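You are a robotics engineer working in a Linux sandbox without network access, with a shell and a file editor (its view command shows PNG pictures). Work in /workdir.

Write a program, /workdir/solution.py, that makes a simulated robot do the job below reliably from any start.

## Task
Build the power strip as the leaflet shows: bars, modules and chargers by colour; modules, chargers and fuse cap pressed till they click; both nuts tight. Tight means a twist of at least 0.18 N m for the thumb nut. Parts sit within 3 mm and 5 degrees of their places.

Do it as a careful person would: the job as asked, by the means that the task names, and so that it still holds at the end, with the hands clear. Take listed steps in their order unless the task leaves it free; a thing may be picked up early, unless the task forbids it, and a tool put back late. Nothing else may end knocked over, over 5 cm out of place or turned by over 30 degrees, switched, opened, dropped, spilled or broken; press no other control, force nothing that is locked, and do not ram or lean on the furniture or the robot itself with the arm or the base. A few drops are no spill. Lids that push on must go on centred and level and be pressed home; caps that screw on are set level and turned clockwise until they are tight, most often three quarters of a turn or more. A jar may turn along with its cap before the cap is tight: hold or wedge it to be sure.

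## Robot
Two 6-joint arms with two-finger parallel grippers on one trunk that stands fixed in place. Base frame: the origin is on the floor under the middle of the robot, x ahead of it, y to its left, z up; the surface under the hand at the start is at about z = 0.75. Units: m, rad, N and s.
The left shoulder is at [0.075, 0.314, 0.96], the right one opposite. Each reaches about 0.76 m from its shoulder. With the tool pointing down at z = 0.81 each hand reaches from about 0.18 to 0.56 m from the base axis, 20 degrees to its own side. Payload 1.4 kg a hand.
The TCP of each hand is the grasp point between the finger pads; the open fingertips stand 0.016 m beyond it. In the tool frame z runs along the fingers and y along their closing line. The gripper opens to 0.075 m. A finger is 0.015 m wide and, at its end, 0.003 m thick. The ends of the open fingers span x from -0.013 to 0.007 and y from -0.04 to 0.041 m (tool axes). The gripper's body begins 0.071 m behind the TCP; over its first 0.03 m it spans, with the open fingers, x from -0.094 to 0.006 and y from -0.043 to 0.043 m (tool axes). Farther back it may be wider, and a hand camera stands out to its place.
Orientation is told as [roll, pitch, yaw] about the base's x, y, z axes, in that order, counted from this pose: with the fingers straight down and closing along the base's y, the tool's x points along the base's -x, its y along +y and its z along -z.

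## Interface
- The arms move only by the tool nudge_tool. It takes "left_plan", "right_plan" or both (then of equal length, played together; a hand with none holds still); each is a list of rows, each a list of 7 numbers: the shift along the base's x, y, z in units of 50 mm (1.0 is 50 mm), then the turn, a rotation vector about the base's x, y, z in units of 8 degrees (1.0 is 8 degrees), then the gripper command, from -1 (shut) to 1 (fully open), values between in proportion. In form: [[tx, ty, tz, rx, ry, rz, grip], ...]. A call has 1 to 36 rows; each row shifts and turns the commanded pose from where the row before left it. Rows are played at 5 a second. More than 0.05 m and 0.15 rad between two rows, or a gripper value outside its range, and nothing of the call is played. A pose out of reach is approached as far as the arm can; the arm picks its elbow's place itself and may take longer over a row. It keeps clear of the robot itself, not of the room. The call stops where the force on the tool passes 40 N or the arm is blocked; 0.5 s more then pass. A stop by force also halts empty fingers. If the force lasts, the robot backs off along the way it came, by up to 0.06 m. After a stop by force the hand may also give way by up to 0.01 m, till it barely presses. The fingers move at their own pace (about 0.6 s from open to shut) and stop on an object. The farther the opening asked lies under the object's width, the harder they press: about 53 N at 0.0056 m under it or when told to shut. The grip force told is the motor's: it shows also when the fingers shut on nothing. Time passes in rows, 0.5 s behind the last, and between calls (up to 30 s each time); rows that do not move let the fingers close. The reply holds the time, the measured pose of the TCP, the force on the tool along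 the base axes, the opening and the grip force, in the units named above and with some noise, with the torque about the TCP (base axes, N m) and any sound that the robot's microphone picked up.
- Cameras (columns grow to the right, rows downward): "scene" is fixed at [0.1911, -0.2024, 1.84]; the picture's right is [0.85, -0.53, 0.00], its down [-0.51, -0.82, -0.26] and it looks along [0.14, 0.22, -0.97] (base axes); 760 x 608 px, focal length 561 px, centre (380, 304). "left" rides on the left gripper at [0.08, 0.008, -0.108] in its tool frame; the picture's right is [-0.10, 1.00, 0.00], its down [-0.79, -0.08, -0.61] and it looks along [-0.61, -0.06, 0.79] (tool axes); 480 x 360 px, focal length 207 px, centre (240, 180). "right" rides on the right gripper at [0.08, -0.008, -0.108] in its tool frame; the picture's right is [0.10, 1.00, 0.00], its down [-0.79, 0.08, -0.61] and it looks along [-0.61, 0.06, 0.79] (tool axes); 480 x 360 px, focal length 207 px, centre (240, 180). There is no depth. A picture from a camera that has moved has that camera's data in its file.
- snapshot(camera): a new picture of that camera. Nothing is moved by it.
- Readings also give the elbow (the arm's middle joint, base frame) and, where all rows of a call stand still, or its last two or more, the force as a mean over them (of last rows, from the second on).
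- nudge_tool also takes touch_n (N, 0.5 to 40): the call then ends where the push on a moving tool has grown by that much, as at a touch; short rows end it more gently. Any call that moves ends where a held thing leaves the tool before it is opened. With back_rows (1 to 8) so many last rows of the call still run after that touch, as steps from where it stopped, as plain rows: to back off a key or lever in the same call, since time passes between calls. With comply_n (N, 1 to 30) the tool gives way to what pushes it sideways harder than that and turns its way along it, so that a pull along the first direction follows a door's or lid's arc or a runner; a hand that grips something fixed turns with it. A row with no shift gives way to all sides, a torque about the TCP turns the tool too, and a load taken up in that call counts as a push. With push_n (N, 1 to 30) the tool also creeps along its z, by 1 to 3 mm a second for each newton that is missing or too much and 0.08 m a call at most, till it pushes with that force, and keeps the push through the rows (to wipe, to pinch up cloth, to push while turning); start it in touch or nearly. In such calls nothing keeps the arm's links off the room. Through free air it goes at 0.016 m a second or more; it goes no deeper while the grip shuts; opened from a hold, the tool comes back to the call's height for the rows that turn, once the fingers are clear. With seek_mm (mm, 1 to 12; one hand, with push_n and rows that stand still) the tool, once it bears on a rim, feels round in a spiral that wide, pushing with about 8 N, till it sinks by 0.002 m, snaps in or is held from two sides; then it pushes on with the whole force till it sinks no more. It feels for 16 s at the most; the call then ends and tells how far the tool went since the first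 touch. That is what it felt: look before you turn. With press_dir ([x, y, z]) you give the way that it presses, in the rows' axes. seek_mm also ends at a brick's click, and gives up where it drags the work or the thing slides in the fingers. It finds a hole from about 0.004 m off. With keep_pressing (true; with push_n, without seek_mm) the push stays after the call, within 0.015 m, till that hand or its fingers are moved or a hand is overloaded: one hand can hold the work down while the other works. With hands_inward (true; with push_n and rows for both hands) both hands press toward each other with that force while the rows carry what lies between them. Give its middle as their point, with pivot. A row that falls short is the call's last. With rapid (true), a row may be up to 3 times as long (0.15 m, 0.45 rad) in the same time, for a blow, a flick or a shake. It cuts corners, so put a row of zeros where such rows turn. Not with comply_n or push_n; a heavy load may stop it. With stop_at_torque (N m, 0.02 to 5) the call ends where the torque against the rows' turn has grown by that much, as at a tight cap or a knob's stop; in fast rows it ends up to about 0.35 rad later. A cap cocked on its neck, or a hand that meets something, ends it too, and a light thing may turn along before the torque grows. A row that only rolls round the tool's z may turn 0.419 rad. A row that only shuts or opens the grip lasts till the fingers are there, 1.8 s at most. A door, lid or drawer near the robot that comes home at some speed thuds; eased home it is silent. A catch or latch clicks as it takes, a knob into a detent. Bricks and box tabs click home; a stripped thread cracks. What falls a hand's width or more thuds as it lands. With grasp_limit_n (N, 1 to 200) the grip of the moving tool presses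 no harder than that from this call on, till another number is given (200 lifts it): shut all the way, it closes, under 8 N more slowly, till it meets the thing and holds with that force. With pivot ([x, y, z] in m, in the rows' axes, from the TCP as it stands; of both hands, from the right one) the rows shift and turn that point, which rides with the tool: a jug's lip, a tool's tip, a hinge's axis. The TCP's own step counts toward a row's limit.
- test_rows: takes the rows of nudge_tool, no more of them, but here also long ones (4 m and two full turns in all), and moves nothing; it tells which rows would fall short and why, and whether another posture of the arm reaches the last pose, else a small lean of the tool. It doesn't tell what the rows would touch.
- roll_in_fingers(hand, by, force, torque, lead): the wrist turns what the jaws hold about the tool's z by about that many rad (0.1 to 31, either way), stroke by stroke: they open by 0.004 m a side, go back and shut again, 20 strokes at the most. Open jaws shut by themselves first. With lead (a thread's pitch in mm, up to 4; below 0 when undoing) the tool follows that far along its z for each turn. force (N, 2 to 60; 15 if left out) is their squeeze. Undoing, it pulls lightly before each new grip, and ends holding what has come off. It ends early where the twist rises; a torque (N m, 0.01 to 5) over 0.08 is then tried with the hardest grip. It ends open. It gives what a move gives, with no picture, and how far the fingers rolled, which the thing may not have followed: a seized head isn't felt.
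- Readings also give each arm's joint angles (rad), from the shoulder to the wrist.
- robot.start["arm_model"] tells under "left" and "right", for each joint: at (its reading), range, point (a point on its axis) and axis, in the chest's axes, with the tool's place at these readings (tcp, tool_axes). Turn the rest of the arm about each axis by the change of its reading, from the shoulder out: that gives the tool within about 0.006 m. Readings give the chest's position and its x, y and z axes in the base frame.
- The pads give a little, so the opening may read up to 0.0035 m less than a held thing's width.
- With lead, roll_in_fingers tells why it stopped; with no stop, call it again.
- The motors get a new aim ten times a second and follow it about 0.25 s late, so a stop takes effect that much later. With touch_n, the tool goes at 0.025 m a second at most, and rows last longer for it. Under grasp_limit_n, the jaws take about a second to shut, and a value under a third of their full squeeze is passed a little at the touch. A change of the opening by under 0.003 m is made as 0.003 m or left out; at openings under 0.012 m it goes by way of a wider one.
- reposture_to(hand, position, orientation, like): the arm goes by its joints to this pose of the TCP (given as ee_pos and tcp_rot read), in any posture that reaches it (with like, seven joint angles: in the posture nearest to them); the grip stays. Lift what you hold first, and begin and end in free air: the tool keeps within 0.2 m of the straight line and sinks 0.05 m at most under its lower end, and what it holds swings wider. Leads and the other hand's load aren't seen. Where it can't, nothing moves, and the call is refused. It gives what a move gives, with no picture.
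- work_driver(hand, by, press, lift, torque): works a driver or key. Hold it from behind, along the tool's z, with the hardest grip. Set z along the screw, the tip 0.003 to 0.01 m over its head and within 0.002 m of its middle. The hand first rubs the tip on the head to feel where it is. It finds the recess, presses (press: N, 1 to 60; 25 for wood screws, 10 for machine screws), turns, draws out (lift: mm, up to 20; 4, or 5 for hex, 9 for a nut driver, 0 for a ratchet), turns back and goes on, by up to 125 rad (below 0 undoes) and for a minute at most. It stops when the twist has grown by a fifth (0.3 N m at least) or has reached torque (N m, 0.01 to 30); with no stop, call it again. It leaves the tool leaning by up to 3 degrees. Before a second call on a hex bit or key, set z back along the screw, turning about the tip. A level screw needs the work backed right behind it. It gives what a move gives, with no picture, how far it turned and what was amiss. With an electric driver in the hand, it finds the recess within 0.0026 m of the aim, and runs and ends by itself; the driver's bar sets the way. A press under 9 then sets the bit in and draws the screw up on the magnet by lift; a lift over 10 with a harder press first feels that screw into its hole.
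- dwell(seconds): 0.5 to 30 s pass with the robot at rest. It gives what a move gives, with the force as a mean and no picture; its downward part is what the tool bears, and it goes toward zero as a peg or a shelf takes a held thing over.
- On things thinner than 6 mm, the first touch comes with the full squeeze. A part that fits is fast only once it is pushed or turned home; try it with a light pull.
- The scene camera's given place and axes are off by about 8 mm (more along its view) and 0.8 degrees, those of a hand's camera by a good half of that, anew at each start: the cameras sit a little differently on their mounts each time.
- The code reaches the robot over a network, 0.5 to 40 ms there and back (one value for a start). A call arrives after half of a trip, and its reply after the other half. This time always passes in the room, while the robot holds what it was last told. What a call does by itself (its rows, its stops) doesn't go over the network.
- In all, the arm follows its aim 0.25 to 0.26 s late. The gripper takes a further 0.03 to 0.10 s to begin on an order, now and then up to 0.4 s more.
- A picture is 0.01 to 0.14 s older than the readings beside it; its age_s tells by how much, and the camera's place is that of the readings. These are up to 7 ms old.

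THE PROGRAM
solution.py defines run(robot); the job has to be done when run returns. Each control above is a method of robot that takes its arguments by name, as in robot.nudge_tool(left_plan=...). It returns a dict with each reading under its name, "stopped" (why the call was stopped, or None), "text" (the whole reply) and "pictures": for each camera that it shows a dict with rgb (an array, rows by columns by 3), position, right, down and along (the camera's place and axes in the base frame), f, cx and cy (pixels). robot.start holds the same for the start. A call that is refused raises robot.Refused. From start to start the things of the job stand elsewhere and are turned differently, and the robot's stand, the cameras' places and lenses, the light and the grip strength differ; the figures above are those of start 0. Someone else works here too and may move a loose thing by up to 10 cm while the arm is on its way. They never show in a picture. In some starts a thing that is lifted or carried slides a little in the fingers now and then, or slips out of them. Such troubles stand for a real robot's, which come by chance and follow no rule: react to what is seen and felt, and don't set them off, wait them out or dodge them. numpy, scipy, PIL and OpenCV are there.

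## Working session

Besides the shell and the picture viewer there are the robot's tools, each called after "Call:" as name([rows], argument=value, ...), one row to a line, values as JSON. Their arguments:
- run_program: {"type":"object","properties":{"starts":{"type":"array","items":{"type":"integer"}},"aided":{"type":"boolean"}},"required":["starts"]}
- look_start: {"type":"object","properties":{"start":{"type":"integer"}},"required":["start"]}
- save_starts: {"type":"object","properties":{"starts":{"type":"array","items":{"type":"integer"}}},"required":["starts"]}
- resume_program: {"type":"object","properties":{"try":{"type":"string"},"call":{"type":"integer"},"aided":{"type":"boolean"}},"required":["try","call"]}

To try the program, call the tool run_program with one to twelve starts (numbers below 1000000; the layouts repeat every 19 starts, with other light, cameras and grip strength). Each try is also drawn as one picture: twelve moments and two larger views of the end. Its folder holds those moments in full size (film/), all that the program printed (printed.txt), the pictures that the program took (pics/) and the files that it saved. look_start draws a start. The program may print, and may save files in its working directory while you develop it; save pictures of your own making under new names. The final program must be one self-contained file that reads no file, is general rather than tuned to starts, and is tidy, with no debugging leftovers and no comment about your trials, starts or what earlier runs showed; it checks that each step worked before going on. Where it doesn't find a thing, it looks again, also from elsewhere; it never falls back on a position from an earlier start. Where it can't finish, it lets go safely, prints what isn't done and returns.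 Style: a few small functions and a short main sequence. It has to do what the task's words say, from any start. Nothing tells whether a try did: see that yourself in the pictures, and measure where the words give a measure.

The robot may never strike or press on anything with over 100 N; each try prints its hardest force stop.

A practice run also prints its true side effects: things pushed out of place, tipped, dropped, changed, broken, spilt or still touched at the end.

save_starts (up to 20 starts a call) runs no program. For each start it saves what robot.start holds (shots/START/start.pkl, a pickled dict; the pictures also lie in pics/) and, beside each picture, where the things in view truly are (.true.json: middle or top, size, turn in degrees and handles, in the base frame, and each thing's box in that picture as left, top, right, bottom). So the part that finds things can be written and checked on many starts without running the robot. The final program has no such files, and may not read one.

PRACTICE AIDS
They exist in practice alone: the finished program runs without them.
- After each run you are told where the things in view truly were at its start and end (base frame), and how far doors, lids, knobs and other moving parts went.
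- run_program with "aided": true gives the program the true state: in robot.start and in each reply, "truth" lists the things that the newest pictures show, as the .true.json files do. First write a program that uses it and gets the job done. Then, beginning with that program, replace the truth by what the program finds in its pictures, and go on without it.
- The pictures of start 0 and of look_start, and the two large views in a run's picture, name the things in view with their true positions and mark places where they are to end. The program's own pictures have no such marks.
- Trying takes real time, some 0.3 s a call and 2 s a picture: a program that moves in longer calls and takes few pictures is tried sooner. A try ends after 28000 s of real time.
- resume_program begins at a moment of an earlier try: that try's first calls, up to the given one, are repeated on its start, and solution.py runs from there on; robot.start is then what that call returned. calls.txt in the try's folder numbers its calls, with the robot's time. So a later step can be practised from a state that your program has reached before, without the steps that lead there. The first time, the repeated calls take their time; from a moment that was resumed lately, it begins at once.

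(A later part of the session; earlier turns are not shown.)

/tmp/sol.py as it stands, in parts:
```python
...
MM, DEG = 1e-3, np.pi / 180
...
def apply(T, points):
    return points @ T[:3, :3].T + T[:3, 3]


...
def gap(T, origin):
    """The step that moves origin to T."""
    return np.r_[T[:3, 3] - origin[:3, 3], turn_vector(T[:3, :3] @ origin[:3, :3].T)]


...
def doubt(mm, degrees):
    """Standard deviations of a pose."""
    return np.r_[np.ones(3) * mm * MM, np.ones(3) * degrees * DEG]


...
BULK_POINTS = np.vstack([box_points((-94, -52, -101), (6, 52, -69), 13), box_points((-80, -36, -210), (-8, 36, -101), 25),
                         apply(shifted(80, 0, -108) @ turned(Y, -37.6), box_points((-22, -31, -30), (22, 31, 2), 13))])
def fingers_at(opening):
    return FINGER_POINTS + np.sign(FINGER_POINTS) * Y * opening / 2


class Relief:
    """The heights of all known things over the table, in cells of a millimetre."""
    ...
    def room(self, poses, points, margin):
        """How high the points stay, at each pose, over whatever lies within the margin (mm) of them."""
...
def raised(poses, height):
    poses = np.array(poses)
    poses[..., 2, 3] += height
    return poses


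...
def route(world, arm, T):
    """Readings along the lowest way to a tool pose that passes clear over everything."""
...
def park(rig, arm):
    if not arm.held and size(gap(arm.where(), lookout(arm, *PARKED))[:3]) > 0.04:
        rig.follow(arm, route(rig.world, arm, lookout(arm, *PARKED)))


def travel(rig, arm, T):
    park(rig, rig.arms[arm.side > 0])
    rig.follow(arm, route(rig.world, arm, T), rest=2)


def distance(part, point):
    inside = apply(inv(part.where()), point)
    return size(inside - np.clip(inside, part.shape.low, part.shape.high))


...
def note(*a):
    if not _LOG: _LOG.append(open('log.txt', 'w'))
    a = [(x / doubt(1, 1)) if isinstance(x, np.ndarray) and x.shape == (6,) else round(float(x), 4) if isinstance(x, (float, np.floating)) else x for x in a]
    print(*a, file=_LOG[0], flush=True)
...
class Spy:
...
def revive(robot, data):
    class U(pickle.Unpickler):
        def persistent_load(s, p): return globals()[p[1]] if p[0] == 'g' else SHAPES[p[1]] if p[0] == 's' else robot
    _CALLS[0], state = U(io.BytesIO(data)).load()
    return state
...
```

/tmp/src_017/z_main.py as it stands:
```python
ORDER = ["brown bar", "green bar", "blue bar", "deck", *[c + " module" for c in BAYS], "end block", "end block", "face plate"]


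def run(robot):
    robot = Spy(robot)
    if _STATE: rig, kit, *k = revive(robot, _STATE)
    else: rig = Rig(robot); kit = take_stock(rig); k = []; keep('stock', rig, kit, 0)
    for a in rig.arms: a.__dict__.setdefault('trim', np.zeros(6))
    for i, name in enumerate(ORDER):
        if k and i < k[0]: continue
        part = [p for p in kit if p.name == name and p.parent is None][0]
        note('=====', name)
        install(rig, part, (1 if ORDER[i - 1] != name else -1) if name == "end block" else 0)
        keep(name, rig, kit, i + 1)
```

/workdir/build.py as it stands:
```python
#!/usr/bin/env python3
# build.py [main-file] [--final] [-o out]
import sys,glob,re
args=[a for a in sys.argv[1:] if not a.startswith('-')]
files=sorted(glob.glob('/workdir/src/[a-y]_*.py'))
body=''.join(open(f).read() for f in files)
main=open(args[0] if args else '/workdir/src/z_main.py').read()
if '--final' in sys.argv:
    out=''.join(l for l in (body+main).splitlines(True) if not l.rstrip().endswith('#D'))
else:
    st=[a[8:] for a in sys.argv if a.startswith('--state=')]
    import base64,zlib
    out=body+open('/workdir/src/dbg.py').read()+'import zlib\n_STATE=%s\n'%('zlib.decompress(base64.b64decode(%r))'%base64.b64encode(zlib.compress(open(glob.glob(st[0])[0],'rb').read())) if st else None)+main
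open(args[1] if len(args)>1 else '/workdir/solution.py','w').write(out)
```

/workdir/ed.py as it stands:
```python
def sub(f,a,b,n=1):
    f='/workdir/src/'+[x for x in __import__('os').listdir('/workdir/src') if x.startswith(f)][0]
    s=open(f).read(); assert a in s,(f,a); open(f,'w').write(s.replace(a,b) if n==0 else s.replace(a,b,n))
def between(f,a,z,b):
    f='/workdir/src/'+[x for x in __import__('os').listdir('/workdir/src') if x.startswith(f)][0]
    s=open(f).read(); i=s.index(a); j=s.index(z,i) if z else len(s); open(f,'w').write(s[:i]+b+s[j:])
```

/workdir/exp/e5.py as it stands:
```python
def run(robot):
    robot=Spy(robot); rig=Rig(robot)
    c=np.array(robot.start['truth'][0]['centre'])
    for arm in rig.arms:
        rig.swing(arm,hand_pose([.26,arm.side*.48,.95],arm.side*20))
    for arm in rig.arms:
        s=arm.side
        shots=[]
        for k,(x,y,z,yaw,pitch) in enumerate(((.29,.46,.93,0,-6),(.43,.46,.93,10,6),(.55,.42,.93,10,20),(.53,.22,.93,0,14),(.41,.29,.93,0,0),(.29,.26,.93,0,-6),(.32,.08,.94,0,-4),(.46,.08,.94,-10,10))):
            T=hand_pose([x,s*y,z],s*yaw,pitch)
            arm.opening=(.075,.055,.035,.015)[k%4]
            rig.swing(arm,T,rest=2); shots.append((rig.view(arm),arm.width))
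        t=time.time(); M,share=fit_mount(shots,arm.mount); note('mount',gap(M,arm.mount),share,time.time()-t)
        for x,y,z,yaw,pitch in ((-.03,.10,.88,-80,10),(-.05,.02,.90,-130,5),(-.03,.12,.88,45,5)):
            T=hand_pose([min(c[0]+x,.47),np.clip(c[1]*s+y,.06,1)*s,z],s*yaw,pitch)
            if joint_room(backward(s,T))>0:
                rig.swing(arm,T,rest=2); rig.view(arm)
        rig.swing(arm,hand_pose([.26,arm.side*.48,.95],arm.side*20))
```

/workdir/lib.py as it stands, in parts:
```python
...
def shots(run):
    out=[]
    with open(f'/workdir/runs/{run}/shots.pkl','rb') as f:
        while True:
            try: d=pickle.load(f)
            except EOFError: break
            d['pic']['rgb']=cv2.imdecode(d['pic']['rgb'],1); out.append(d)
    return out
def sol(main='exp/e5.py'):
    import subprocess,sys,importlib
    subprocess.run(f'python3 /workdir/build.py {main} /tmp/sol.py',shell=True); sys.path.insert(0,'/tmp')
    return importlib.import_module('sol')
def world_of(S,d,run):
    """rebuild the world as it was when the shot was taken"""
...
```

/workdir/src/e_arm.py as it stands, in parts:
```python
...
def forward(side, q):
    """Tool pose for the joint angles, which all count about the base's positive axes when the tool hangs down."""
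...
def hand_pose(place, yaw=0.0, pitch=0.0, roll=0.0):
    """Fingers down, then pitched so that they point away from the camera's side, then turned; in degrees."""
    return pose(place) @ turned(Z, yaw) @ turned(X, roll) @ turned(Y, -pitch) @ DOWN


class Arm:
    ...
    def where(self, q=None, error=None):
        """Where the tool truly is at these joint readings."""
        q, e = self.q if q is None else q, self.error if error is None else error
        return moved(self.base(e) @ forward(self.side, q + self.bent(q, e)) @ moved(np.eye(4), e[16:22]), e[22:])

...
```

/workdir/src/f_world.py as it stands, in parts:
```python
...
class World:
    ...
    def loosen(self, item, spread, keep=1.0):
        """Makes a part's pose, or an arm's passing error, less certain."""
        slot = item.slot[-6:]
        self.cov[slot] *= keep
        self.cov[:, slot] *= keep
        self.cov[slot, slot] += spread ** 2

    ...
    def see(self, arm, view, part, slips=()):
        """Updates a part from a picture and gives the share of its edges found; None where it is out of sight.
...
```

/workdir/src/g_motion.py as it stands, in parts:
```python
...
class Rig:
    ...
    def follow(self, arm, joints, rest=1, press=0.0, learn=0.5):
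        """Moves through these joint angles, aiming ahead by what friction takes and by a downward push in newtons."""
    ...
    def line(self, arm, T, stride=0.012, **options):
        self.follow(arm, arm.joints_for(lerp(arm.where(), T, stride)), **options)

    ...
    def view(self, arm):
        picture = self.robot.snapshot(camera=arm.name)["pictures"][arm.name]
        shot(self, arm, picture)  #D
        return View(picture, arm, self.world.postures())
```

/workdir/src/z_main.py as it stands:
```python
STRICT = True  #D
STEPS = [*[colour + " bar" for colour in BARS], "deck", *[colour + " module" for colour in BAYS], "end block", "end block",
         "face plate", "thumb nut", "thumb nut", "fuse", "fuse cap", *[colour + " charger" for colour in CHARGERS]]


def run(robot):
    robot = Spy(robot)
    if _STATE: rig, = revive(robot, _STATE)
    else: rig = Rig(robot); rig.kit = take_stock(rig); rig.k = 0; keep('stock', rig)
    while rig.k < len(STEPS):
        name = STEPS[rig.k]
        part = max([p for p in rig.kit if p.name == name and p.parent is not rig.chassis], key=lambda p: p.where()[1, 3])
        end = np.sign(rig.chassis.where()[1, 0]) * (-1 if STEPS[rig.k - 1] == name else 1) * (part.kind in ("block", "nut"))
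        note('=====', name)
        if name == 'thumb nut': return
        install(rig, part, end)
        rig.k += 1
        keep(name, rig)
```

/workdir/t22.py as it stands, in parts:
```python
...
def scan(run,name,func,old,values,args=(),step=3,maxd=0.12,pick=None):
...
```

```bash
cd /workdir
for s in 39 40 41 45; do echo "--- $s"; ./lg 018_start$s "shot|^route|miss|TRUE chassis|^see" 190 | tail -9; done; ./lg 018_start45 "^see|shot|^#.*w [0-9.]*$|^route|KEEP|miss|TRUE chassis" 150 | head -24
```

```text
--- 39
#140 203.3 l 2 at [678.2 252.6 779.2] lag [ 0.1 -0.8 -5.1] F [-3.6 -0.1 2.5] w 17.0
#141 204.2 l 2 at [678.3 252.5 779.4] lag [ 0.1 -1.7 -6.4] F [0.8 0.3 1.8] w 17.4
 TRUE green bar est [685.1 168.8 760.8] 93.1 true {[0.679, 0.164, 0.761], 'yaw': -87.0, 'tilt': 0}
#143 205.5 l 2 {'grasp_limit_n': 200} at [674.6 252.3 777.5] lag [ 4.4 -1.5 -4.8] F [0.5 0.6 3.7] w 2.8
#144 207.4 l 7 at [672.9 252.2 788.9] lag [ 3.6 0.8 21.4] F [ 8.4 -0.8 -5.4] w 2.5
 TRUE green bar est [683. 167.8 772.1] 92.7 true {[0.677, 0.163, 0.766], 'yaw': -86.0, 'tilt': 11}
in hand [-1.6 -1.2 0.1 0.5 -0.2 0.8] 0.0025
#146 211.1 l 13 at [556.5 77.4 836.7] lag [0. 0. 0.] F [-0.1 0.3 0.6] w 0.0 stopped in row 11 (left hand): the held thing left the tool; the commanded pose is now the measured one
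TROUBLE green bar the arm was stopped
--- 40
#284 377.4 l 3 at [223.7 369.6 780.4] lag [ 0.3 -1.6 -1.7] F [-0.5 -0.4 1.6] w 54.1
#285 378.3 l 2 at [225.8 370. 781.2] lag [ 2. -1.5 -0.8] F [ 1.1 -0.2 -0.2] w 54.1
 TRUE white module est [225.3 369.6 764.8] 21.8 true {[0.227, 0.366, 0.764], 'yaw': 22.0, 'tilt': 0}
#287 380.0 l 2 {'grasp_limit_n': 200} at [226.1 369.6 780.8] lag [ 1.8 -1. -0.9] F [-0.6 0.3 -0.1] w 39.4
#288 381.9 l 7 at [228.7 369.5 810.7] lag [0.6 0.1 1.9] F [ 2.2 1. -1.4] w 39.4
 TRUE white module est [228.2 369.3 794.8] 21.8 true {[0.229, 0.366, 0.794], 'yaw': 22.0, 'tilt': 0}
in hand [ 0. -0. -0. -0.2 -0.1 -0.2] 0.0394
#290 383.9 l 40 at [294.8 348. 823.6] lag [0. 0. 0.] F [-2.1 -0.4 0.4] w 0.0 stopped in row 7 (left hand): the held thing left the tool; the commanded pose is now the measured one
TROUBLE white module the arm was stopped
--- 41
#124 211.4 r 3 at [377.3 -33.5 935. ] lag [-40.3 6.4 3.4] F [ 1.1 -0.1 0.3] w 17.4
#125 212.5 r 3 at [375.9 -34.2 931.6] lag [-39. 7.1 5.5] F [ 0.6 -0.4 -0.2] w 17.4
#126 214.0 r 5 at [367.6 -33.5 908.8] lag [-39.2 7.6 6. ] F [-1.8 -1. -1.3] w 17.4
#127 215.2 r 3 at [366.8 -34.2 910.8] lag [-39.9 7.3 5. ] F [ 0. -0.1 1.4] w 17.4
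#128 216.3 r 3 at [367.8 -33. 909.8] lag [-40.5 6.1 5.6] F [0.5 0. 0.4] w 17.4
#129 217.4 r 3 at [367.2 -33.6 910.5] lag [-40.1 6.4 5.1] F [2. 0.6 0.5] w 17.4
 TRUE green bar est [334.8 5.3 896.5] 90.3 true {[0.343, 0.007, 0.897], 'yaw': -90.0, 'tilt': 44}
#131 218.7 r 2 {'grasp_limit_n': 200} at [365.2 -33.8 908.9] lag [-38.7 6.5 6.6] F [1.1 0.3 0.2] w 0.0
TROUBLE green bar the fingers did not close on it
--- 45
#95 184.9 l 2 at [514.2 312.6 767.9] lag [-2.3 1.2 -3.4] F [-0.1 -0.3 1.7] w 32.3
#96 185.8 l 2 at [514.2 313.2 768.4] lag [-0.6 0.8 1.3] F [ 1.1 -0.2 0.2] w 32.1
#97 186.8 l 2 at [513.8 313. 768.2] lag [-2.2 -0.9 -0.2] F [ 0.7 -0.4 0.2] w 32.1
#98 187.7 l 2 at [513.7 313. 768.2] lag [-2.5 -0.2 -1.6] F [-0.2 -0.7 0.5] w 32.1
#99 188.7 l 2 at [513.5 312.8 768. ] lag [-6. -1.3 -7.5] F [-0.2 -0.3 1.6] w 32.1
 TRUE green bar est [516.9 272.8 751.2] 95.9 true {[0.508, 0.271, 0.751], 'yaw': -84.0, 'tilt': 90}
#101 189.9 l 2 {'grasp_limit_n': 200} at [510.1 312.5 767.2] lag [-2.2 -1.4 -7.3] F [-1.2 0.1 2.4] w 16.9
#102 190.8 l 7 at [508.6 313. 775.4] lag [0. 0. 0.] F [-0.9 0.5 -0.9] w 0.0 stopped in row 3 (left hand): the held thing left the tool; the commanded pose is now the measured one
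TROUBLE green bar the arm was stopped
===== brown bar
way brown bar 3.1942 [(0, 1930, 1)] 4 2
 TRUE brown bar est [454.4 263.7 760.3] 92.5 true {[0.446, 0.262, 0.761], 'yaw': -87.0, 'tilt': 0}
 TRUE brown bar est [452.2 263.7 788.4] 92.5 true {[0.444, 0.262, 0.789], 'yaw': -87.0, 'tilt': 1}
in hand [ 0.7 -0.1 0. -0.1 0.1 -0.1] 0.0021
 off 43.1 [-0.7 -0.6 28.9 0. -0.2 0.1] [0. 0.] False [-0.1 0.3 0.1]
 off 29.5 [ 2.1 1.3 22.7 0. -0.3 -0.1] [0. 0.] False [ 0.3 0.8 -0.6]
 off 22.7 [-1.5 -1.2 20.1 -0.3 0.3 0.2] [0. 0.] False [-0.2 0.6 -1. ]
 off 20.0 [ 0.4 0.8 16.3 -0.1 -0.1 -0.1] [0. 0.] False [-0.3 -0.8 -0.1]
 off 16.1 [ 0.3 0.5 11.8 0.1 -0.1 0.1] [0. 0.] False [-0.6 0.8 -1. ]
 off 11.6 [ 0.2 0.3 7.4 -0.1 -0.3 -0. ] [0. 0.] False [ 0.2 -0.5 -1.6]
 off 7.6 [ 0.7 0.8 3.3 -0.1 -0.2 -0.1] [0. 0.] False [-0.3 0.7 -0.8]
 off [-1.1 0.4 0.1 0.2 0.2 0. ]
PRESSED False [-1.2 0.3 0.3 0. 0.2 0. ]
PLACED brown bar True [-0.8 -0.5 0.3 0. 0.4 0. ]
 TRUE brown bar est [354.5 61.1 765.3] 94.4 true {[0.348, 0.059, 0.767], 'yaw': -85.0, 'tilt': 0}
===== green bar
way green bar 8.2774 [(0, 6142, 1)] 1 2
 TRUE green bar est [516.9 272.8 751.2] 95.9 true {[0.508, 0.271, 0.751], 'yaw': -84.0, 'tilt': 90}
#102 190.8 l 7 at [508.6 313. 775.4] lag [0. 0. 0.] F [-0.9 0.5 -0.9] w 0.0 stopped in row 3 (left hand): the held thing left the tool; the commanded 
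TROUBLE green bar the arm was stopped
```

```bash
cd /workdir && ./lg 018_start41 "shot|^route|miss|TRUE chassis|^see" 150 | sed -n '/===== green/,/#123/p'; ./lg 018_start39 "shot|^route|miss|TRUE chassis|^see" 150 | sed -n '/===== brown/,/in hand/p' | tail -9;  ./lg 018_start39 "^#|^route|miss|TRUE chassis|^see" 150 | sed -n '/in hand/,/===== green/p' | head -30
```

```text
===== green bar
way green bar 16.6755 [(0, 7561, 1)] 1 2
#96 168.8 r 17 at [ 261. -478.6 949.1] lag [-0.9 0.5 1.6] F [-0.1 0.6 -0.4] w 14.6
#97 172.4 l 15 at [600.6 253.7 807.5] lag [-0.6 0.8 -5.3] F [0.9 0.1 0.4] w 43.1
#99 174.0 l 4 at [605.4 257.9 775.6] lag [ 1.8 2.4 -1.8] F [-4.8 0.5 0.7] w 24.2
#100 174.9 l 2 at [606.8 258.8 776.3] lag [ 1.3 2.8 -1.5] F [-1.8 0.6 -0.6] w 24.2
#101 175.9 l 2 at [608.9 258.4 776.4] lag [3.1 1.3 4.6] F [1.5 0.2 0. ] w 24.2
#103 177.0 l 2 at [609. 257.8 778.7] lag [ 0.4 3.7 -2.3] F [-3.3 0.8 0.8] w 24.2
#104 178.0 l 2 at [610.4 259.1 770.5] lag [-0.4 2.4 -5.9] F [-0.4 0.2 3.5] w 24.2
#105 178.9 l 2 at [610.6 258.9 771.2] lag [ 1. 1. -0.7] F [-0.6 -0.7 0.4] w 24.2
#106 179.9 l 2 at [610.5 259.2 771.1] lag [ 0.3 1.3 -1.8] F [-0.2 -0.4 0.9] w 24.2
#107 180.8 l 2 at [609.4 259.2 770.3] lag [ 1.1 0.6 -1.9] F [-1.8 -0.1 1.8] w 24.2
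#108 181.9 l 3 at [609.6 258.9 769.9] lag [ -6.8 1. -15.7] F [ 1.7 -0.5 4.5] w 24.2
 TRUE green bar est [613.1 217.1 751.7] 93.8 true {[0.61, 0.211, 0.751], 'yaw': -87.0, 'tilt': 90}
#110 183.2 l 2 {'grasp_limit_n': 200} at [607.3 258.5 769.7] lag [ -6.3 1. -15.6] F [-1.6 -0.1 3.5] w 17.0
#111 185.1 l 7 at [601. 259.1 790.9] lag [ 4.7 1.6 10.3] F [ 0.5 0. -1. ] w 17.0
 TRUE green bar est [604.2 217.9 773.3] 94.0 true {[0.6, 0.212, 0.772], 'yaw': -86.0, 'tilt': 91}
in hand [ 0.7 0.4 -0.7 -0.3 0.5 -0.1] 0.017
#114 197.2 l 54 at [320. 46.4 908.8] lag [ 2.2 -1.5 6.6] F [ 0.7 -1.1 -0.8] w 17.0
way green bar 16.8706 [(1, 1491, 3)] 4 2
#115 202.4 r 24 at [401.1 -40.5 948. ] lag [-38.9 6.6 3.5] F [2.2 0.7 0.3] w 27.6 right hand out of reach, approached as far as the arm can: row 21 (r
#117 204.3 r 6 at [376.1 -38.4 928.4] lag [-38.7 7.2 7.8] F [0.9 0.9 0.1] w 17.4
#118 205.6 r 3 at [377. -34.5 931.1] lag [-38.4 6.7 4.3] F [-4.3 -3.1 -1.4] w 17.4
#119 206.7 r 3 at [377.4 -34.3 932.7] lag [-40.4 5.8 5.8] F [-0.2 0.6 0. ] w 17.4
#120 207.8 r 3 at [377.8 -33.8 932.6] lag [-40.8 5.7 5.5] F [ 0.7 -0.5 0.4] w 17.4
#122 209.1 r 3 at [377.2 -34.4 931.9] lag [-40.2 6.4 6.5] F [4.1 1.8 1.1] w 17.4
#123 210.2 r 3 at [377. -34.6 933.2] lag [-40.1 7. 5.5] F [1.3 0.8 0.1] w 17.4
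#53 128.1 l 2 at [643. 170.7 791.7] lag [3.2 1.7 5. ] F [ 1.4 0. -0.1] w 17.0
#54 129.0 l 2 at [646.4 169.8 798.7] lag [2.7 0.8 2.9] F [ 2.5 -0.6 -0.1] w 17.0
#55 129.9 l 2 at [644.9 170.1 795.9] lag [-0.3 1. -3.5] F [-1.4 0.6 0.7] w 17.0
#56 131.0 l 3 at [650.5 171.6 774.3] lag [ 2.1 0.4 -2. ] F [-1.5 -0.1 0.4] w 17.0
 TRUE brown bar est [652.5 167. 760.4] 93.2 true {[0.646, 0.162, 0.761], 'yaw': -87.0, 'tilt': 0}
#58 132.6 l 2 {'grasp_limit_n': 200} at [649. 171.7 772.5] lag [ 4.5 0.9 -0.8] F [ 2.2 -0.4 1.8] w 2.5
#59 134.5 l 7 at [648.3 171.8 774.9] lag [ 2.2 0.6 32.1] F [ 4.5 -1.4 -9.9] w 2.5
 TRUE brown bar est [651.9 167.1 761.4] 92.9 true {[0.645, 0.162, 0.761], 'yaw': -87.0, 'tilt': 11}
in hand [-1.8 0.1 -1.7 0.4 -0.3 0.3] 0.0025
in hand [-1.8 0.1 -1.7 0.4 -0.3 0.3] 0.0025
KEEP 62 over brown bar
 off 52.2 [-2.6 -1.7 32. -0.7 0.6 0.4] [0. 0.] False [ 0. 0.9 -0.4]
 off 31.9 [-1.3 -1.1 27.5 -0. -0. 0.2] [0. 0.] False [ 1.1 -1.2 -1.5]
 off 27.0 [ 1.1 1.3 28.6 0.6 -0.4 0. ] [0. 0.] True [1.3 0.6 0. ]
 off 29.0 [-0.8 -1.1 22.9 -0. 0.1 -0.1] [-0. 0.] False [ 0.7 -1.5 -0.2]
 off 22.6 [ 0.6 0.7 21.8 0.1 -0.2 0.1] [-0. 0.] True [ 1.1 -0.2 -1. ]
 off 22.0 [-0.5 -1.1 18.3 0. -0. -0.1] [ 0. -0.] False [-3.8 0.7 -1. ]
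 off 18.7 [-0.3 -0.4 17.2 0. 0.1 -0.1] [ 0. -0.] False [-0.7 0.5 -0.3]
 off 16.8 [ 1.3 1.6 16.9 0.3 -0.2 0. ] [ 0. -0.] True [ 0.7 0.2 -1.1]
 off 17.1 [-0.2 -0.6 15.7 0.1 -0. -0. ] [0.2 0.2] False [-3.3 3.1 -1.2]
 off 16.0 [ 0.2 0.3 14.9 0. -0. 0.1] [0.2 0.2] False [-0.2 0.6 -0.8]
 off 14.6 [ 0.5 0.2 13.6 -0. 0. -0.1] [0.2 0.2] True [0. 0.2 0.8]
 off 13.4 [-0.3 -1.2 8.5 -0.1 0.2 -0. ] [-0.4 -0.1] False [-1.8 0.7 -0.4]
 off 9.1 [ 0.9 0.8 9.7 0.1 -0.2 -0.1] [-0.4 -0.1] True [-1. -0.8 0.2]
 off 9.6 [ 0.6 -0.6 8.1 -0.1 -0.2 0.2] [ 0.4 -0.3] False [ 0.9 -0.5 -0.4]
 off 7.6 [ 0.5 0.6 7.7 0.2 -0. -0. ] [ 0.4 -0.3] True [-1.6 1.3 0.5]
 off 7.9 [ 0.7 0.5 8. 0.1 -0.2 -0. ] [-0.2 0.6] True [0. 0.1 0.5]
 off 8.3 [-0.3 -1.1 6.1 0.1 -0.1 -0.1] [-0.3 -0.6] False [-2.1 1.3 -0.4]
 off 6.1 [ 0.4 0.2 5.1 -0. 0. 0. ] [-0.3 -0.6] True [-0.8 -0.5 -0.5]
 off 4.8 [ 0.4 -0.4 1.6 -0.2 -0. 0.1] [0.7 0.3] False [-3.4 3.1 -1.5]
 off [ 1. -0.4 1.1 -0. -0.2 -0.1]
PRESSED False [ 0.2 -0.6 1.5 0.1 -0.1 -0.1]
PLACED brown bar True [-0.3 -0.1 0.6 0.1 -0.2 -0. ]
 TRUE brown bar est [524.2 -26.4 765.7] 93.1 true {[0.519, -0.03, 0.767], 'yaw': -87.0, 'tilt': 0}
KEEP 127 brown bar
===== green bar
in hand [-1.6 -1.2 0.1 0.5 -0.2 0.8] 0.0025
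TROUBLE green bar the arm was stopped
```

```bash
cd /workdir && grep -h "out of reach" runs/018_*/log.txt | cut -c80-600; grep -h "^#" runs/018_*/log.txt | grep -v shot | sed -E 's/.* w [0-9.]+//' | sort | uniq -c | sort -rn | cut -c1-200 | head; export OMP_NUM_THREADS=1; python3 sh.py 018_start41 -4 -1 -s 1.5
```

```text
 w 27.6 right hand out of reach, approached as far as the arm can: row 21 (row 21: joint 4 at its end (1 is at the shoulder); short by 0.016 m and 0.07 rad)
    354 
      2  heard: snap
      1  stopped in row 7 (left hand): the held thing left the tool; the commanded pose is now the measured one
      1  stopped in row 3 (left hand): the held thing left the tool; the commanded pose is now the measured one
      1  stopped in row 11 (left hand): the held thing left the tool; the commanded pose is now the measured one
      1  right hand out of reach, approached as far as the arm can: row 21 (row 21: joint 4 at its end (1 is at the shoulder); short by 0.016 m and 0.07 rad)
```

View /workdir/v/a.png

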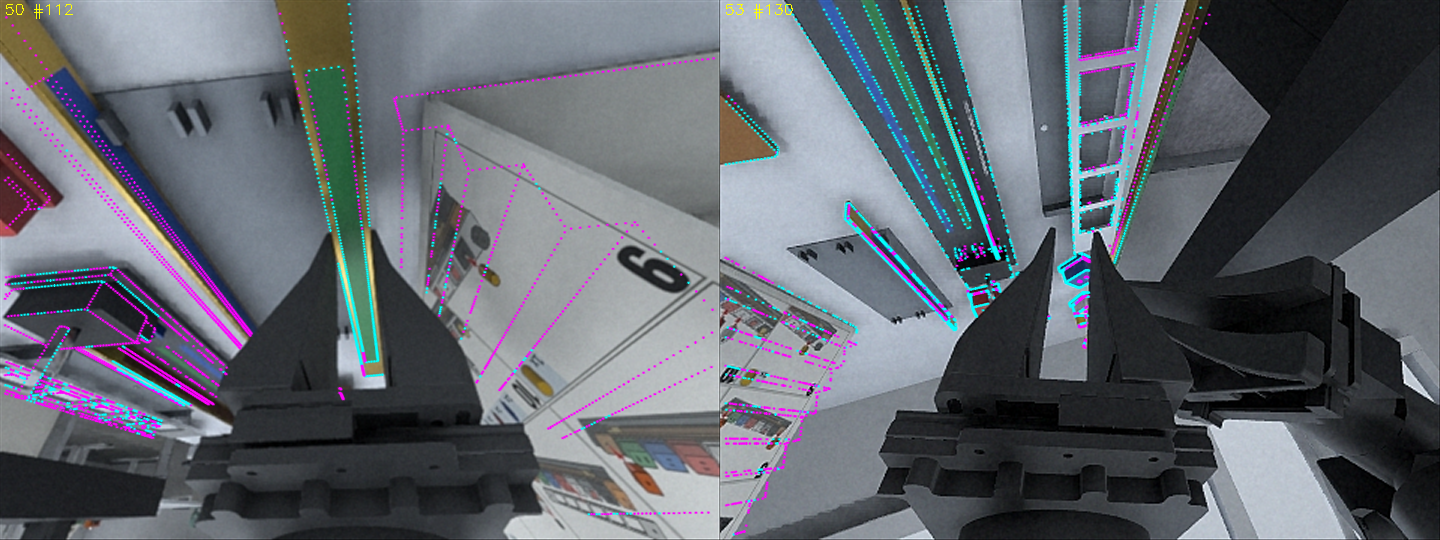

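```bash
cd /workdir && export OMP_NUM_THREADS=1; ./lg 018_start41 "^route|miss|TRUE chassis|^#.*lag" 150 | sed -n '/===== green/,/#116/p'; python3 sh.py 018_start41 47 48 49 -s 1.2 -k 3
```

```text
===== green bar
way green bar 16.6755 [(0, 7561, 1)] 1 2
#98 shot 47 left
see left green bar 498 0.96 True [ 8.3 -1. -2.4 -0.1 0.1 0. ]
#102 shot 48 left
see left green bar 500 0.92 False [ 3.8 0.9 -1.2 -0.1 0.1 -0. ]
#109 shot 49 left
see left green bar 500 0.93 False [ 2.3 -0.4 -0.7 -0. 0.1 -0.1]
 TRUE green bar est [613.1 217.1 751.7] 93.8 true {[0.61, 0.211, 0.751], 'yaw': -87.0, 'tilt': 90}
#112 shot 50 left
see left green bar 402 0.92 False [ 0.3 0.6 -1.3 0.6 0.2 0. ]
 TRUE green bar est [604.2 217.9 773.3] 94.0 true {[0.6, 0.212, 0.772], 'yaw': -86.0, 'tilt': 91}
in hand [ 0.7 0.4 -0.7 -0.3 0.5 -0.1] 0.017
way green bar 16.8706 [(1, 1491, 3)] 4 2
#116 shot 51 right
```

View /workdir/v/a.png

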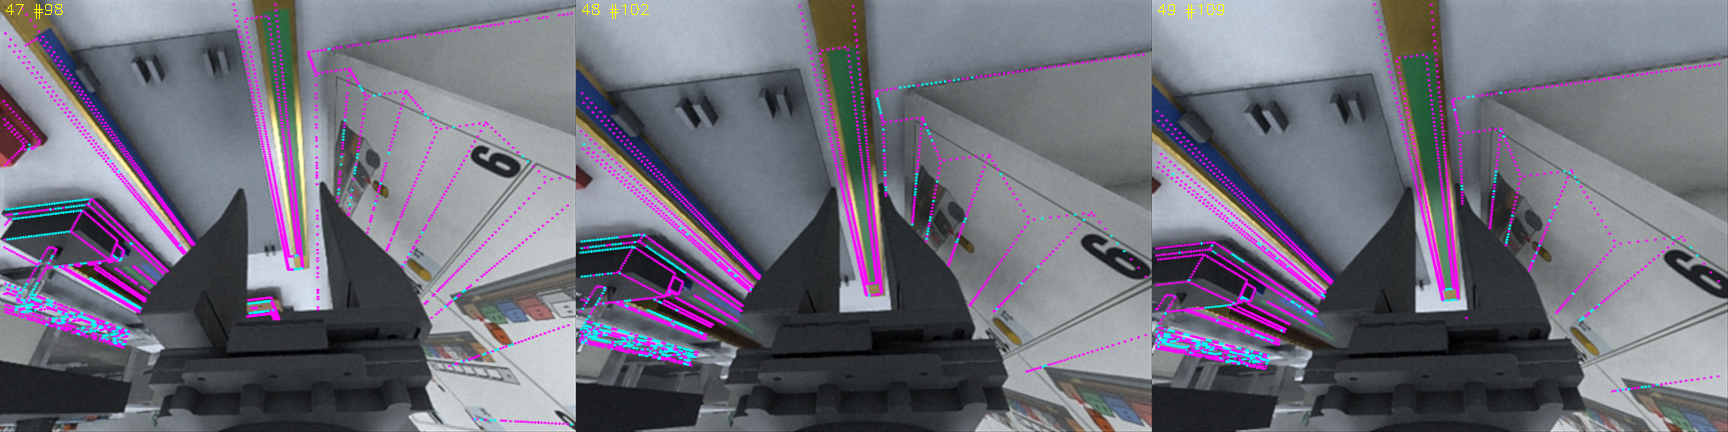

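```bash
cd /workdir && export OMP_NUM_THREADS=1 OPENBLAS_NUM_THREADS=1; cat > t24.py <<'E'
from lib import *
import sys
S=sol(); S.note=lambda *a:None
run=sys.argv[1]; sh=shots(run); ref,_,_=world_of(S,sh[int(sys.argv[2])],run)
for i in map(int,sys.argv[3:]):
    w,arm,v=world_of(S,sh[i],run); k=w.arms.index(arm)
    arm.error=ref.arms[k].error.copy(); arm.error[-6:]=0
    for p in w.parts:
        r=[r for r in ref.parts if (r.slot==p.slot).all()][0]
        if p.parent is None: p.local=r.local
    w.cov=np.eye(len(w.cov))*1e-9; w.loosen(arm,S.doubt(5,1)); T0=arm.where(); sh_=[]
    for p in sorted([p for p in w.parts if p.parent is None and p.kind!='leaflet'],key=lambda p:S.distance(p,T0[:3,3])-.1*p.long)[:5]*2:
        sh_.append(w.see(arm,v,p))
    print(i,arm.name[0],'q',arm.q/S.DEG,'fk',S.gap(S.forward(arm.side,arm.q),arm.reading)[:3]*1e3,'err',S.gap(arm.where(),T0)/S.doubt(1,1),[s and round(float(s),1) for s in sh_[5:]])
E
python3 t24.py 018_start41 22 22 23 25 27 47 48 49 50 51;  python3 t24.py 018_start39 22 22 23 24 25 26 -5 -4 -3 -2 -1
```

```text
22 l q [-16.1  57.6  56.3  61.4   0.6 -70.9] fk [0. 0. 0.] err [-0.5 -0.8 -0.6  0.   0.  -0.1] [0.9, 0.8, 0.9, 0.8, 0.8]
23 l q [-16.1  59.9  56.7  59.6   0.6 -70.9] fk [-0.  0.  0.] err [  0.2 -11.3  -1.    0.4  -0.2  -0. ] [1.0, 0.8, 0.9, 0.5, 0.2]
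25 l q [-16.   59.7  56.2  60.6   0.6 -71.1] fk [0. 0. 0.] err [-0.4 -0.6 -1.7 -0.1  0.  -0.2] [0.8, 0.9, 0.8, 0.7, None]
27 r q [15.  25.5 93.1 47.4 -1.4 -4.2] fk [0. 0. 0.] err [-0.6  1.1  0.  -0.1 -0.1 -0.1] [0.8, 0.8, None, 0.8, 0.8]
47 l q [ -6.2  67.6  37.3  64.5 -12.9 -80. ] fk [0. 0. 0.] err [-8.2 -3.  -2.6 -0.1  0.2 -0. ] [1.0, 0.7, 0.8, 0.5, 0.1]
48 l q [ -5.6  75.5  28.4  66.3 -12.9 -80.5] fk [-0.  0.  0.] err [-11.7  -3.5  -4.2  -0.1   0.3  -0.2] [0.9, 0.6, 0.8, None, None]
49 l q [ -5.6  77.9  24.7  67.6 -13.  -80.4] fk [ 0.  0. -0.] err [-13.2  -4.   -3.4  -0.    0.3  -0.2] [0.9, 0.6, 0.8, None, None]
50 l q [ -5.6  78.4  18.9  74.6 -13.  -80.4] fk [-0.4  0.  -0.1] err [-13.8  -4.2  -5.7  -0.    0.4  -0.2] [0.7, 0.8, 0.4, None, None]
51 r q [29.8 47.  46.5 87.9 30.4 54.8] fk [0. 0. 0.] err [-0.5  1.7  1.5  0.   0.4  0.2] [0.9, 0.8, 0.9, 0.6, None]
22 l q [-10.3  65.5  43.5  49.6 -25.2 -72.9] fk [ 0. -0.  0.] err [ 1.4 -2.7 -0.4 -0.4 -0.  -0.4] [0.9, 1.0, 0.6, 0.9, 0.5]
23 l q [-10.1  68.6  41.5  48.6 -24.8 -73.7] fk [ 0. -0. -0.] err [ 1.6 -3.7 -0.8 -0.4  0.1 -0.3] [0.9, 0.9, 0.6, 0.9, 0.5]
24 l q [ -9.8  73.   37.5  48.6 -24.6 -73.4] fk [ 0.  0. -0.] err [ 2.2 -3.1 -1.1 -0.5  0.1 -0.3] [0.9, 0.7, 0.7, 0.8, 0.5]
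25 l q [ -9.8  72.8  37.5  49.4 -24.9 -73.1] fk [ 0. -0.  0.] err [ 2.5 -2.9 -3.1 -0.3  0.2 -0.3] [0.7, 0.7, 0.8, 0.4, None]
26 l q [-32.1  66.7  35.   61.5 -22.8 -48.4] fk [-0.  0. -0.] err [-1.3 -1.6  0.5 -0.3  0.3 -0.5] [1.0, 0.8, None, 0.7, None]
-5 l q [-32.2  62.5  44.2  53.3 -22.6 -48.3] fk [-0.  0.  0.] err [-0.4 -0.8  0.9 -0.4  0.3 -0.3] [0.8, 0.8, None, 0.6, None]
-4 l q [ -3.9  64.3  45.4  46.8 -19.  -79.9] fk [ 0. -0.  0.] err [ 2.4 -1.5 -1.7 -0.5 -0.1 -0.2] [0.8, 0.9, 0.8, 0.8, 0.4]
-3 l q [ -3.8  67.8  44.   44.7 -19.1 -80.6] fk [-0.  0.  0.] err [ 2.6 -3.4 -2.7 -0.4  0.  -0.4] [0.8, 0.8, 0.8, 0.8, None]
-2 l q [ -3.7  72.2  38.9  45.1 -19.1 -80.7] fk [-0.  0.  0.] err [ 2.7 -2.7 -2.2 -0.5 -0.1 -0.3] [0.8, 0.7, 0.8, 0.7, None]
-1 l q [ -3.8  72.   36.5  49.2 -19.2 -80.1] fk [-0.  0. -0.] err [ 2.1 -2.9 -4.1 -0.4  0.1 -0.3] [0.8, 0.8, 0.8, None, 0.2]
```

```bash
cd /workdir && export OMP_NUM_THREADS=1 OPENBLAS_NUM_THREADS=1; python3 t24.py 018_start41 22 1 2 3 7 8 26 30 44 46; python3 - <<'E'
from lib import *
S=sol()
for run in ('018_start41','018_start39','018_start45'):
  sh=shots(run)
  for i in (22,46,47,48,49,50,51)[:7 if '41' in run else 1]:
    e=sh[i]['arms'][0]['error']; print(i,e[:6]/S.doubt(1,1),e[6:16]/S.DEG,e[16:22]/S.doubt(1,1),e[22:]/S.doubt(1,1), sh[i]['arms'][0]['reading'][:3,3]*1e3, sh[i]['pic']['position']*1e3, (sh[i]['arms'][0]['reading']@sh[0]['arms'][0]['mount'])[:3,3]*1e3)
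E
```

```text
1 l q [ 22.4  34.5  70.6  68.5  -1.1 -12.3] fk [ 0. -0.  0.] err [0. 0. 0. 0. 0. 0.] []
2 l q [13.6 47.3 49.2 63.3 -0.8 -3.6] fk [0. 0. 0.] err [0. 0. 0. 0. 0. 0.] []
3 l q [-9.8 46.9 50.2 69.6  2.1  9.4] fk [0. 0. 0.] err [0. 0. 0. 0. 0. 0.] []
7 l q [-28.2  45.5  49.4  75.4   2.7  17.6] fk [ 0. -0. -0.] err [0. 0. 0. 0. 0. 0.] []
8 l q [-30.2  25.7  93.8  49.7  -7.4 -49.1] fk [-0.  0. -0.] err [ 0.9 -0.5 -1.   0.1  0.1 -0.1] []
26 l q [-43.4  52.   63.8  59.7   0.3 -43.4] fk [-0.  0.  0.] err [ 0.4  0.5  1.2  0.2 -0.1 -0.2] [1.0, 0.8, 0.7, 0.7, None]
30 l q [-44.3  52.9  67.8  53.9   1.2 -43.1] fk [-0.  0.  0.] err [ 0.8  0.1  0.7  0.2 -0.2 -0.1] [1.0, 0.8, 0.8, 0.7, None]
44 l q [-44.2  53.9  71.   49.5   1.6 -42.7] fk [-0.  0. -0.] err [ 0.9 -0.1  1.2  0.1 -0.1 -0.2] [1.0, 0.8, 0.7, 0.7, None]
46 l q [-44.4  48.7  70.1  54.8   1.9 -42.8] fk [-0.  0.  0.] err [ 0.7  0.2  0.9  0.2 -0.1 -0.2] [0.8, 0.8, 0.7, 0.7, None]
22 [ 5.4 -0.1 -1.8  0.5  0.6  0.4] [ 0.4  0.1 -0.3  3.8 -1.1 -0.5 -0.1  0.3  0.6 -0. ] [ 0.5  0.2 -1.9  0.1 -0.2 -0. ] [0. 0. 0. 0. 0. 0.] [548.9 204.5 816.5] [542.1 286.6 922.8] [541.8 286.7 922.7]
46 [ 5.5 -0.1 -1.5  0.5  0.5  0.4] [ 0.4  0.1 -0.2  3.7 -1.1 -0.5  0.   0.3  0.5  0. ] [ 0.6  0.2 -1.8  0.1 -0.1 -0. ] [ 0.5  0.5  0.  -0.  -0.1 -0. ] [411.    6.5 827.4] [402.   92.5 930.5] [401.9  93.  929.9]
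47 [ 5.5 -0.1 -1.5  0.5  0.5  0.4] [ 0.4  0.2 -0.2  3.6 -1.1 -0.6  0.   0.3  0.5  0. ] [ 0.6  0.2 -1.8  0.1 -0.1 -0. ] [ 0.  0. -0.  0. -0. -0.] [611.3 245.7 812.6] [598.3 349.7 896.7] [598.4 350.1 896.4]
48 [ 5.4 -0.1 -1.4  0.5  0.5  0.4] [ 0.4  0.2 -0.2  3.6 -1.1 -0.5  0.1  0.3  0.5  0. ] [ 0.5  0.1 -1.7  0.1 -0.1 -0. ] [-0.3 -0.1 -0.6  0.1  0.  -0. ] [620.3 250.3 782.2] [608.2 354.4 866.5] [608.3 354.5 866.3]
49 [ 5.3 -0.1 -1.3  0.5  0.5  0.4] [ 0.4  0.2 -0.2  3.6 -1.1 -0.5  0.1  0.2  0.6  0. ] [ 0.5  0.1 -1.7  0.1 -0.1 -0. ] [-1.9 -0.1 -1.4  0.1  0.  -0.1] [622.6 249.2 776.8] [610.8 353.2 861.1] [610.6 353.6 860.7]
50 [ 5.3 -0.1 -1.3  0.5  0.5  0.4] [ 0.4  0.2 -0.2  3.6 -1.1 -0.5  0.1  0.2  0.6  0. ] [ 0.5  0.1 -1.7  0.1 -0.1 -0. ] [-2.6 -0.5 -1.1  0.1  0.  -0.1] [615.1 250.5 797.1] [605.9 354.6 881.9] [605.4 354.6 881.6]
51 [ 5.3 -0.  -1.2  0.5  0.5  0.4] [ 0.4  0.2 -0.2  3.6 -1.1 -0.5  0.1  0.2  0.6 -0. ] [ 0.5  0.1 -1.7  0.1 -0.1 -0. ] [-0. -0. -0.  0.  0. -0.] [319.   34.2 923.5] [ 429.8 -158.7 1008.3] [257.  142.1 974.4]
22 [ 3.  -1.4  6.1  0.5  0.2  0.2] [ 0.2  0.8 -0.1 -0.5 -0.2 -2.8 -0.1 -0.3  0.5 -0. ] [ 0.5  0.2 -0.3  0.  -0.   0.1] [0. 0. 0. 0. 0. 0.] [632.7 162.6 816.1] [614.6 285.  869.1] [614.2 284.7 868.7]
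22 [ 0.8 -2.1  1.   0.2  0.8 -0.3] [-0.3 -0.4 -0.1 -1.7  1.3 -5.3  0.   0.1  0.2 -0. ] [ 0.  -0.4 -0.9 -0.1 -0.   0.2] [0. 0. 0. 0. 0. 0.] [444.6 265.9 810.1] [442.3 348.9 915.8] [442.5 349.  915.5]
```

```bash
cd /workdir && ls runs/018_start41 | grep state; cat > exp/e10.py <<'E'
STRICT=True
def run(robot):
    robot = Spy(robot); rig, = revive(robot, _STATE); w = rig.world
    for arm, hd in zip(rig.arms, (-44, 47)):
        first = True
        for bend in (100, 80, 60, 50, 42, 35, 29, 23, 18, 13, 9, 18, 29, 42, 60):
            q = np.array([hd, 74 - bend / 2, bend + 13.8, 0, 0, 0.]) * DEG; q[3] = np.pi - q[1] - q[2] - max(0, bend - 50) * .4 * DEG
            rig.follow(arm, route(w, arm, arm.where(q)) if first else np.linspace(arm.q, q, 5)[1:], rest=2); first = False
            r = robot.dwell(seconds=.5); note('Q', arm.name, arm.q[:3] / DEG, np.array(r[arm.name + '_joint angles']) / DEG)
            rig.view(arm)
        park(rig, arm)
    arm = rig.arms[0]; R = Relief(w)
    spots = [(.06 + r * np.cos(h * DEG), .3 + r * np.sin(h * DEG), h) for h in range(-10, 42, 2) for r in (.58, .6, .62, .64)]
    def free(s):
        P = apply(hand_pose([s[0], s[1], .76], s[2], 65), np.vstack([BULK_POINTS[BULK_POINTS[:, 2] > -.16], fingers_at(.02)])) * [1, 1, 0]
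        return R.room(np.eye(4)[None], P, 12)[0] - abs(s[1] - .45) * .001
    x, y, h = max([s for s in spots if s[1] < .62], key=free); note('spot', x, y, h, free((x, y, h)))
    arm.opening = .02
    for pitch in (36, 44, 50, 56, 62, 68):
        travel(rig, arm, hand_pose([x, y, .765 + max(pitch - 45, 0) * .0025 + .015], h, pitch))
        T = arm.where()
        for k in range(1, 22):
            rig.line(arm, raised(T, -.004 * k), learn=0, rest=2)
            if arm.force[2] > 4: break
        note('TOUCH', pitch, arm.where()[:3, 3] * 1e3, 'finger', apply(arm.where(), fingers_at(.02))[:, 2].min() * 1e3, 'bulk', apply(arm.where(), BULK_POINTS)[:, 2].min() * 1e3, arm.force)
        rig.line(arm, T)
E
python3 build.py exp/e10.py '--state=runs/018_start41/state_48*'
```

```text
state_48_stock.pkl
state_60_over_brown_bar.pkl
state_95_brown_bar.pkl
```

Call:
resume_program(try="018_start41", call=48)

```text
start 41: the program ran to its end; ended at 292 s after 168 calls; force stops 0; side effects: none; picture: runs/019_start41/film.png
truly, at the start (base frame, m): strip chassis middle [0.438, 0.021, 0.784], turned -87.0 degrees; brown bus bar middle [0.546, 0.212, 0.761], turned -87.0 degrees; green bus bar middle [0.61, 0.211, 0.751], turned -87.0 degrees; blue bus bar middle [0.513, 0.21, 0.761], turned -87.0 degrees; module deck middle [0.567, -0.182, 0.766], turned -87.0 degrees; face plate middle [0.303, 0.011, 0.764], turned -85.0 degrees; end block middle [0.323, -0.413, 0.76], turned -152.0 degrees; end block middle [0.485, -0.289, 0.76], turned -168.0 degrees; cartridge fuse middle [0.448, 0.357, 0.769], turned -87.0 degrees; fuse module middle [0.372, 0.393, 0.766], turned -97.0 degrees; lamp module middle [0.371, 0.267, 0.765], turned -87.0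 degrees; white socket module middle [0.275, 0.397, 0.764], turned 56.0 degrees; red socket module middle [0.443, 0.289, 0.764], turned -91.0 degrees; blue socket module middle [0.3, 0.26, 0.764], turned -51.0 degrees; usb module middle [0.449, 0.505, 0.764], turned 151.0 degrees; thumb nut middle [0.349, -0.251, 0.758], turned 94.0 degrees
truly, at the end (base frame, m): strip chassis middle [0.438, 0.021, 0.784], turned -87.0 degrees; brown bus bar middle [0.546, 0.212, 0.761], turned -87.0 degrees; green bus bar middle [0.61, 0.211, 0.751], turned -87.0 degrees; blue bus bar middle [0.513, 0.21, 0.761], turned -87.0 degrees; module deck middle [0.567, -0.182, 0.766], turned -87.0 degrees; face plate middle [0.303, 0.011, 0.764], turned -85.0 degrees; end block middle [0.323, -0.413, 0.76], turned -152.0 degrees; end block middle [0.485, -0.289, 0.76], turned -168.0 degrees; cartridge fuse middle [0.448, 0.357, 0.769], turned -87.0 degrees; fuse module middle [0.372, 0.393, 0.766], turned -97.0 degrees; lamp module middle [0.371, 0.267, 0.765], turned -87.0 degrees; white socket module middle [0.275, 0.397, 0.764], turned 56.0 degrees; red socket module middle [0.443, 0.289, 0.764], turned -91.0 degrees; blue socket module middle [0.3, 0.26, 0.764], turned -51.0 degrees; usb module middle [0.449, 0.505, 0.764], turned 151.0 degrees; thumb nut middle [0.349, -0.251, 0.758], turned 94.0 degrees
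```

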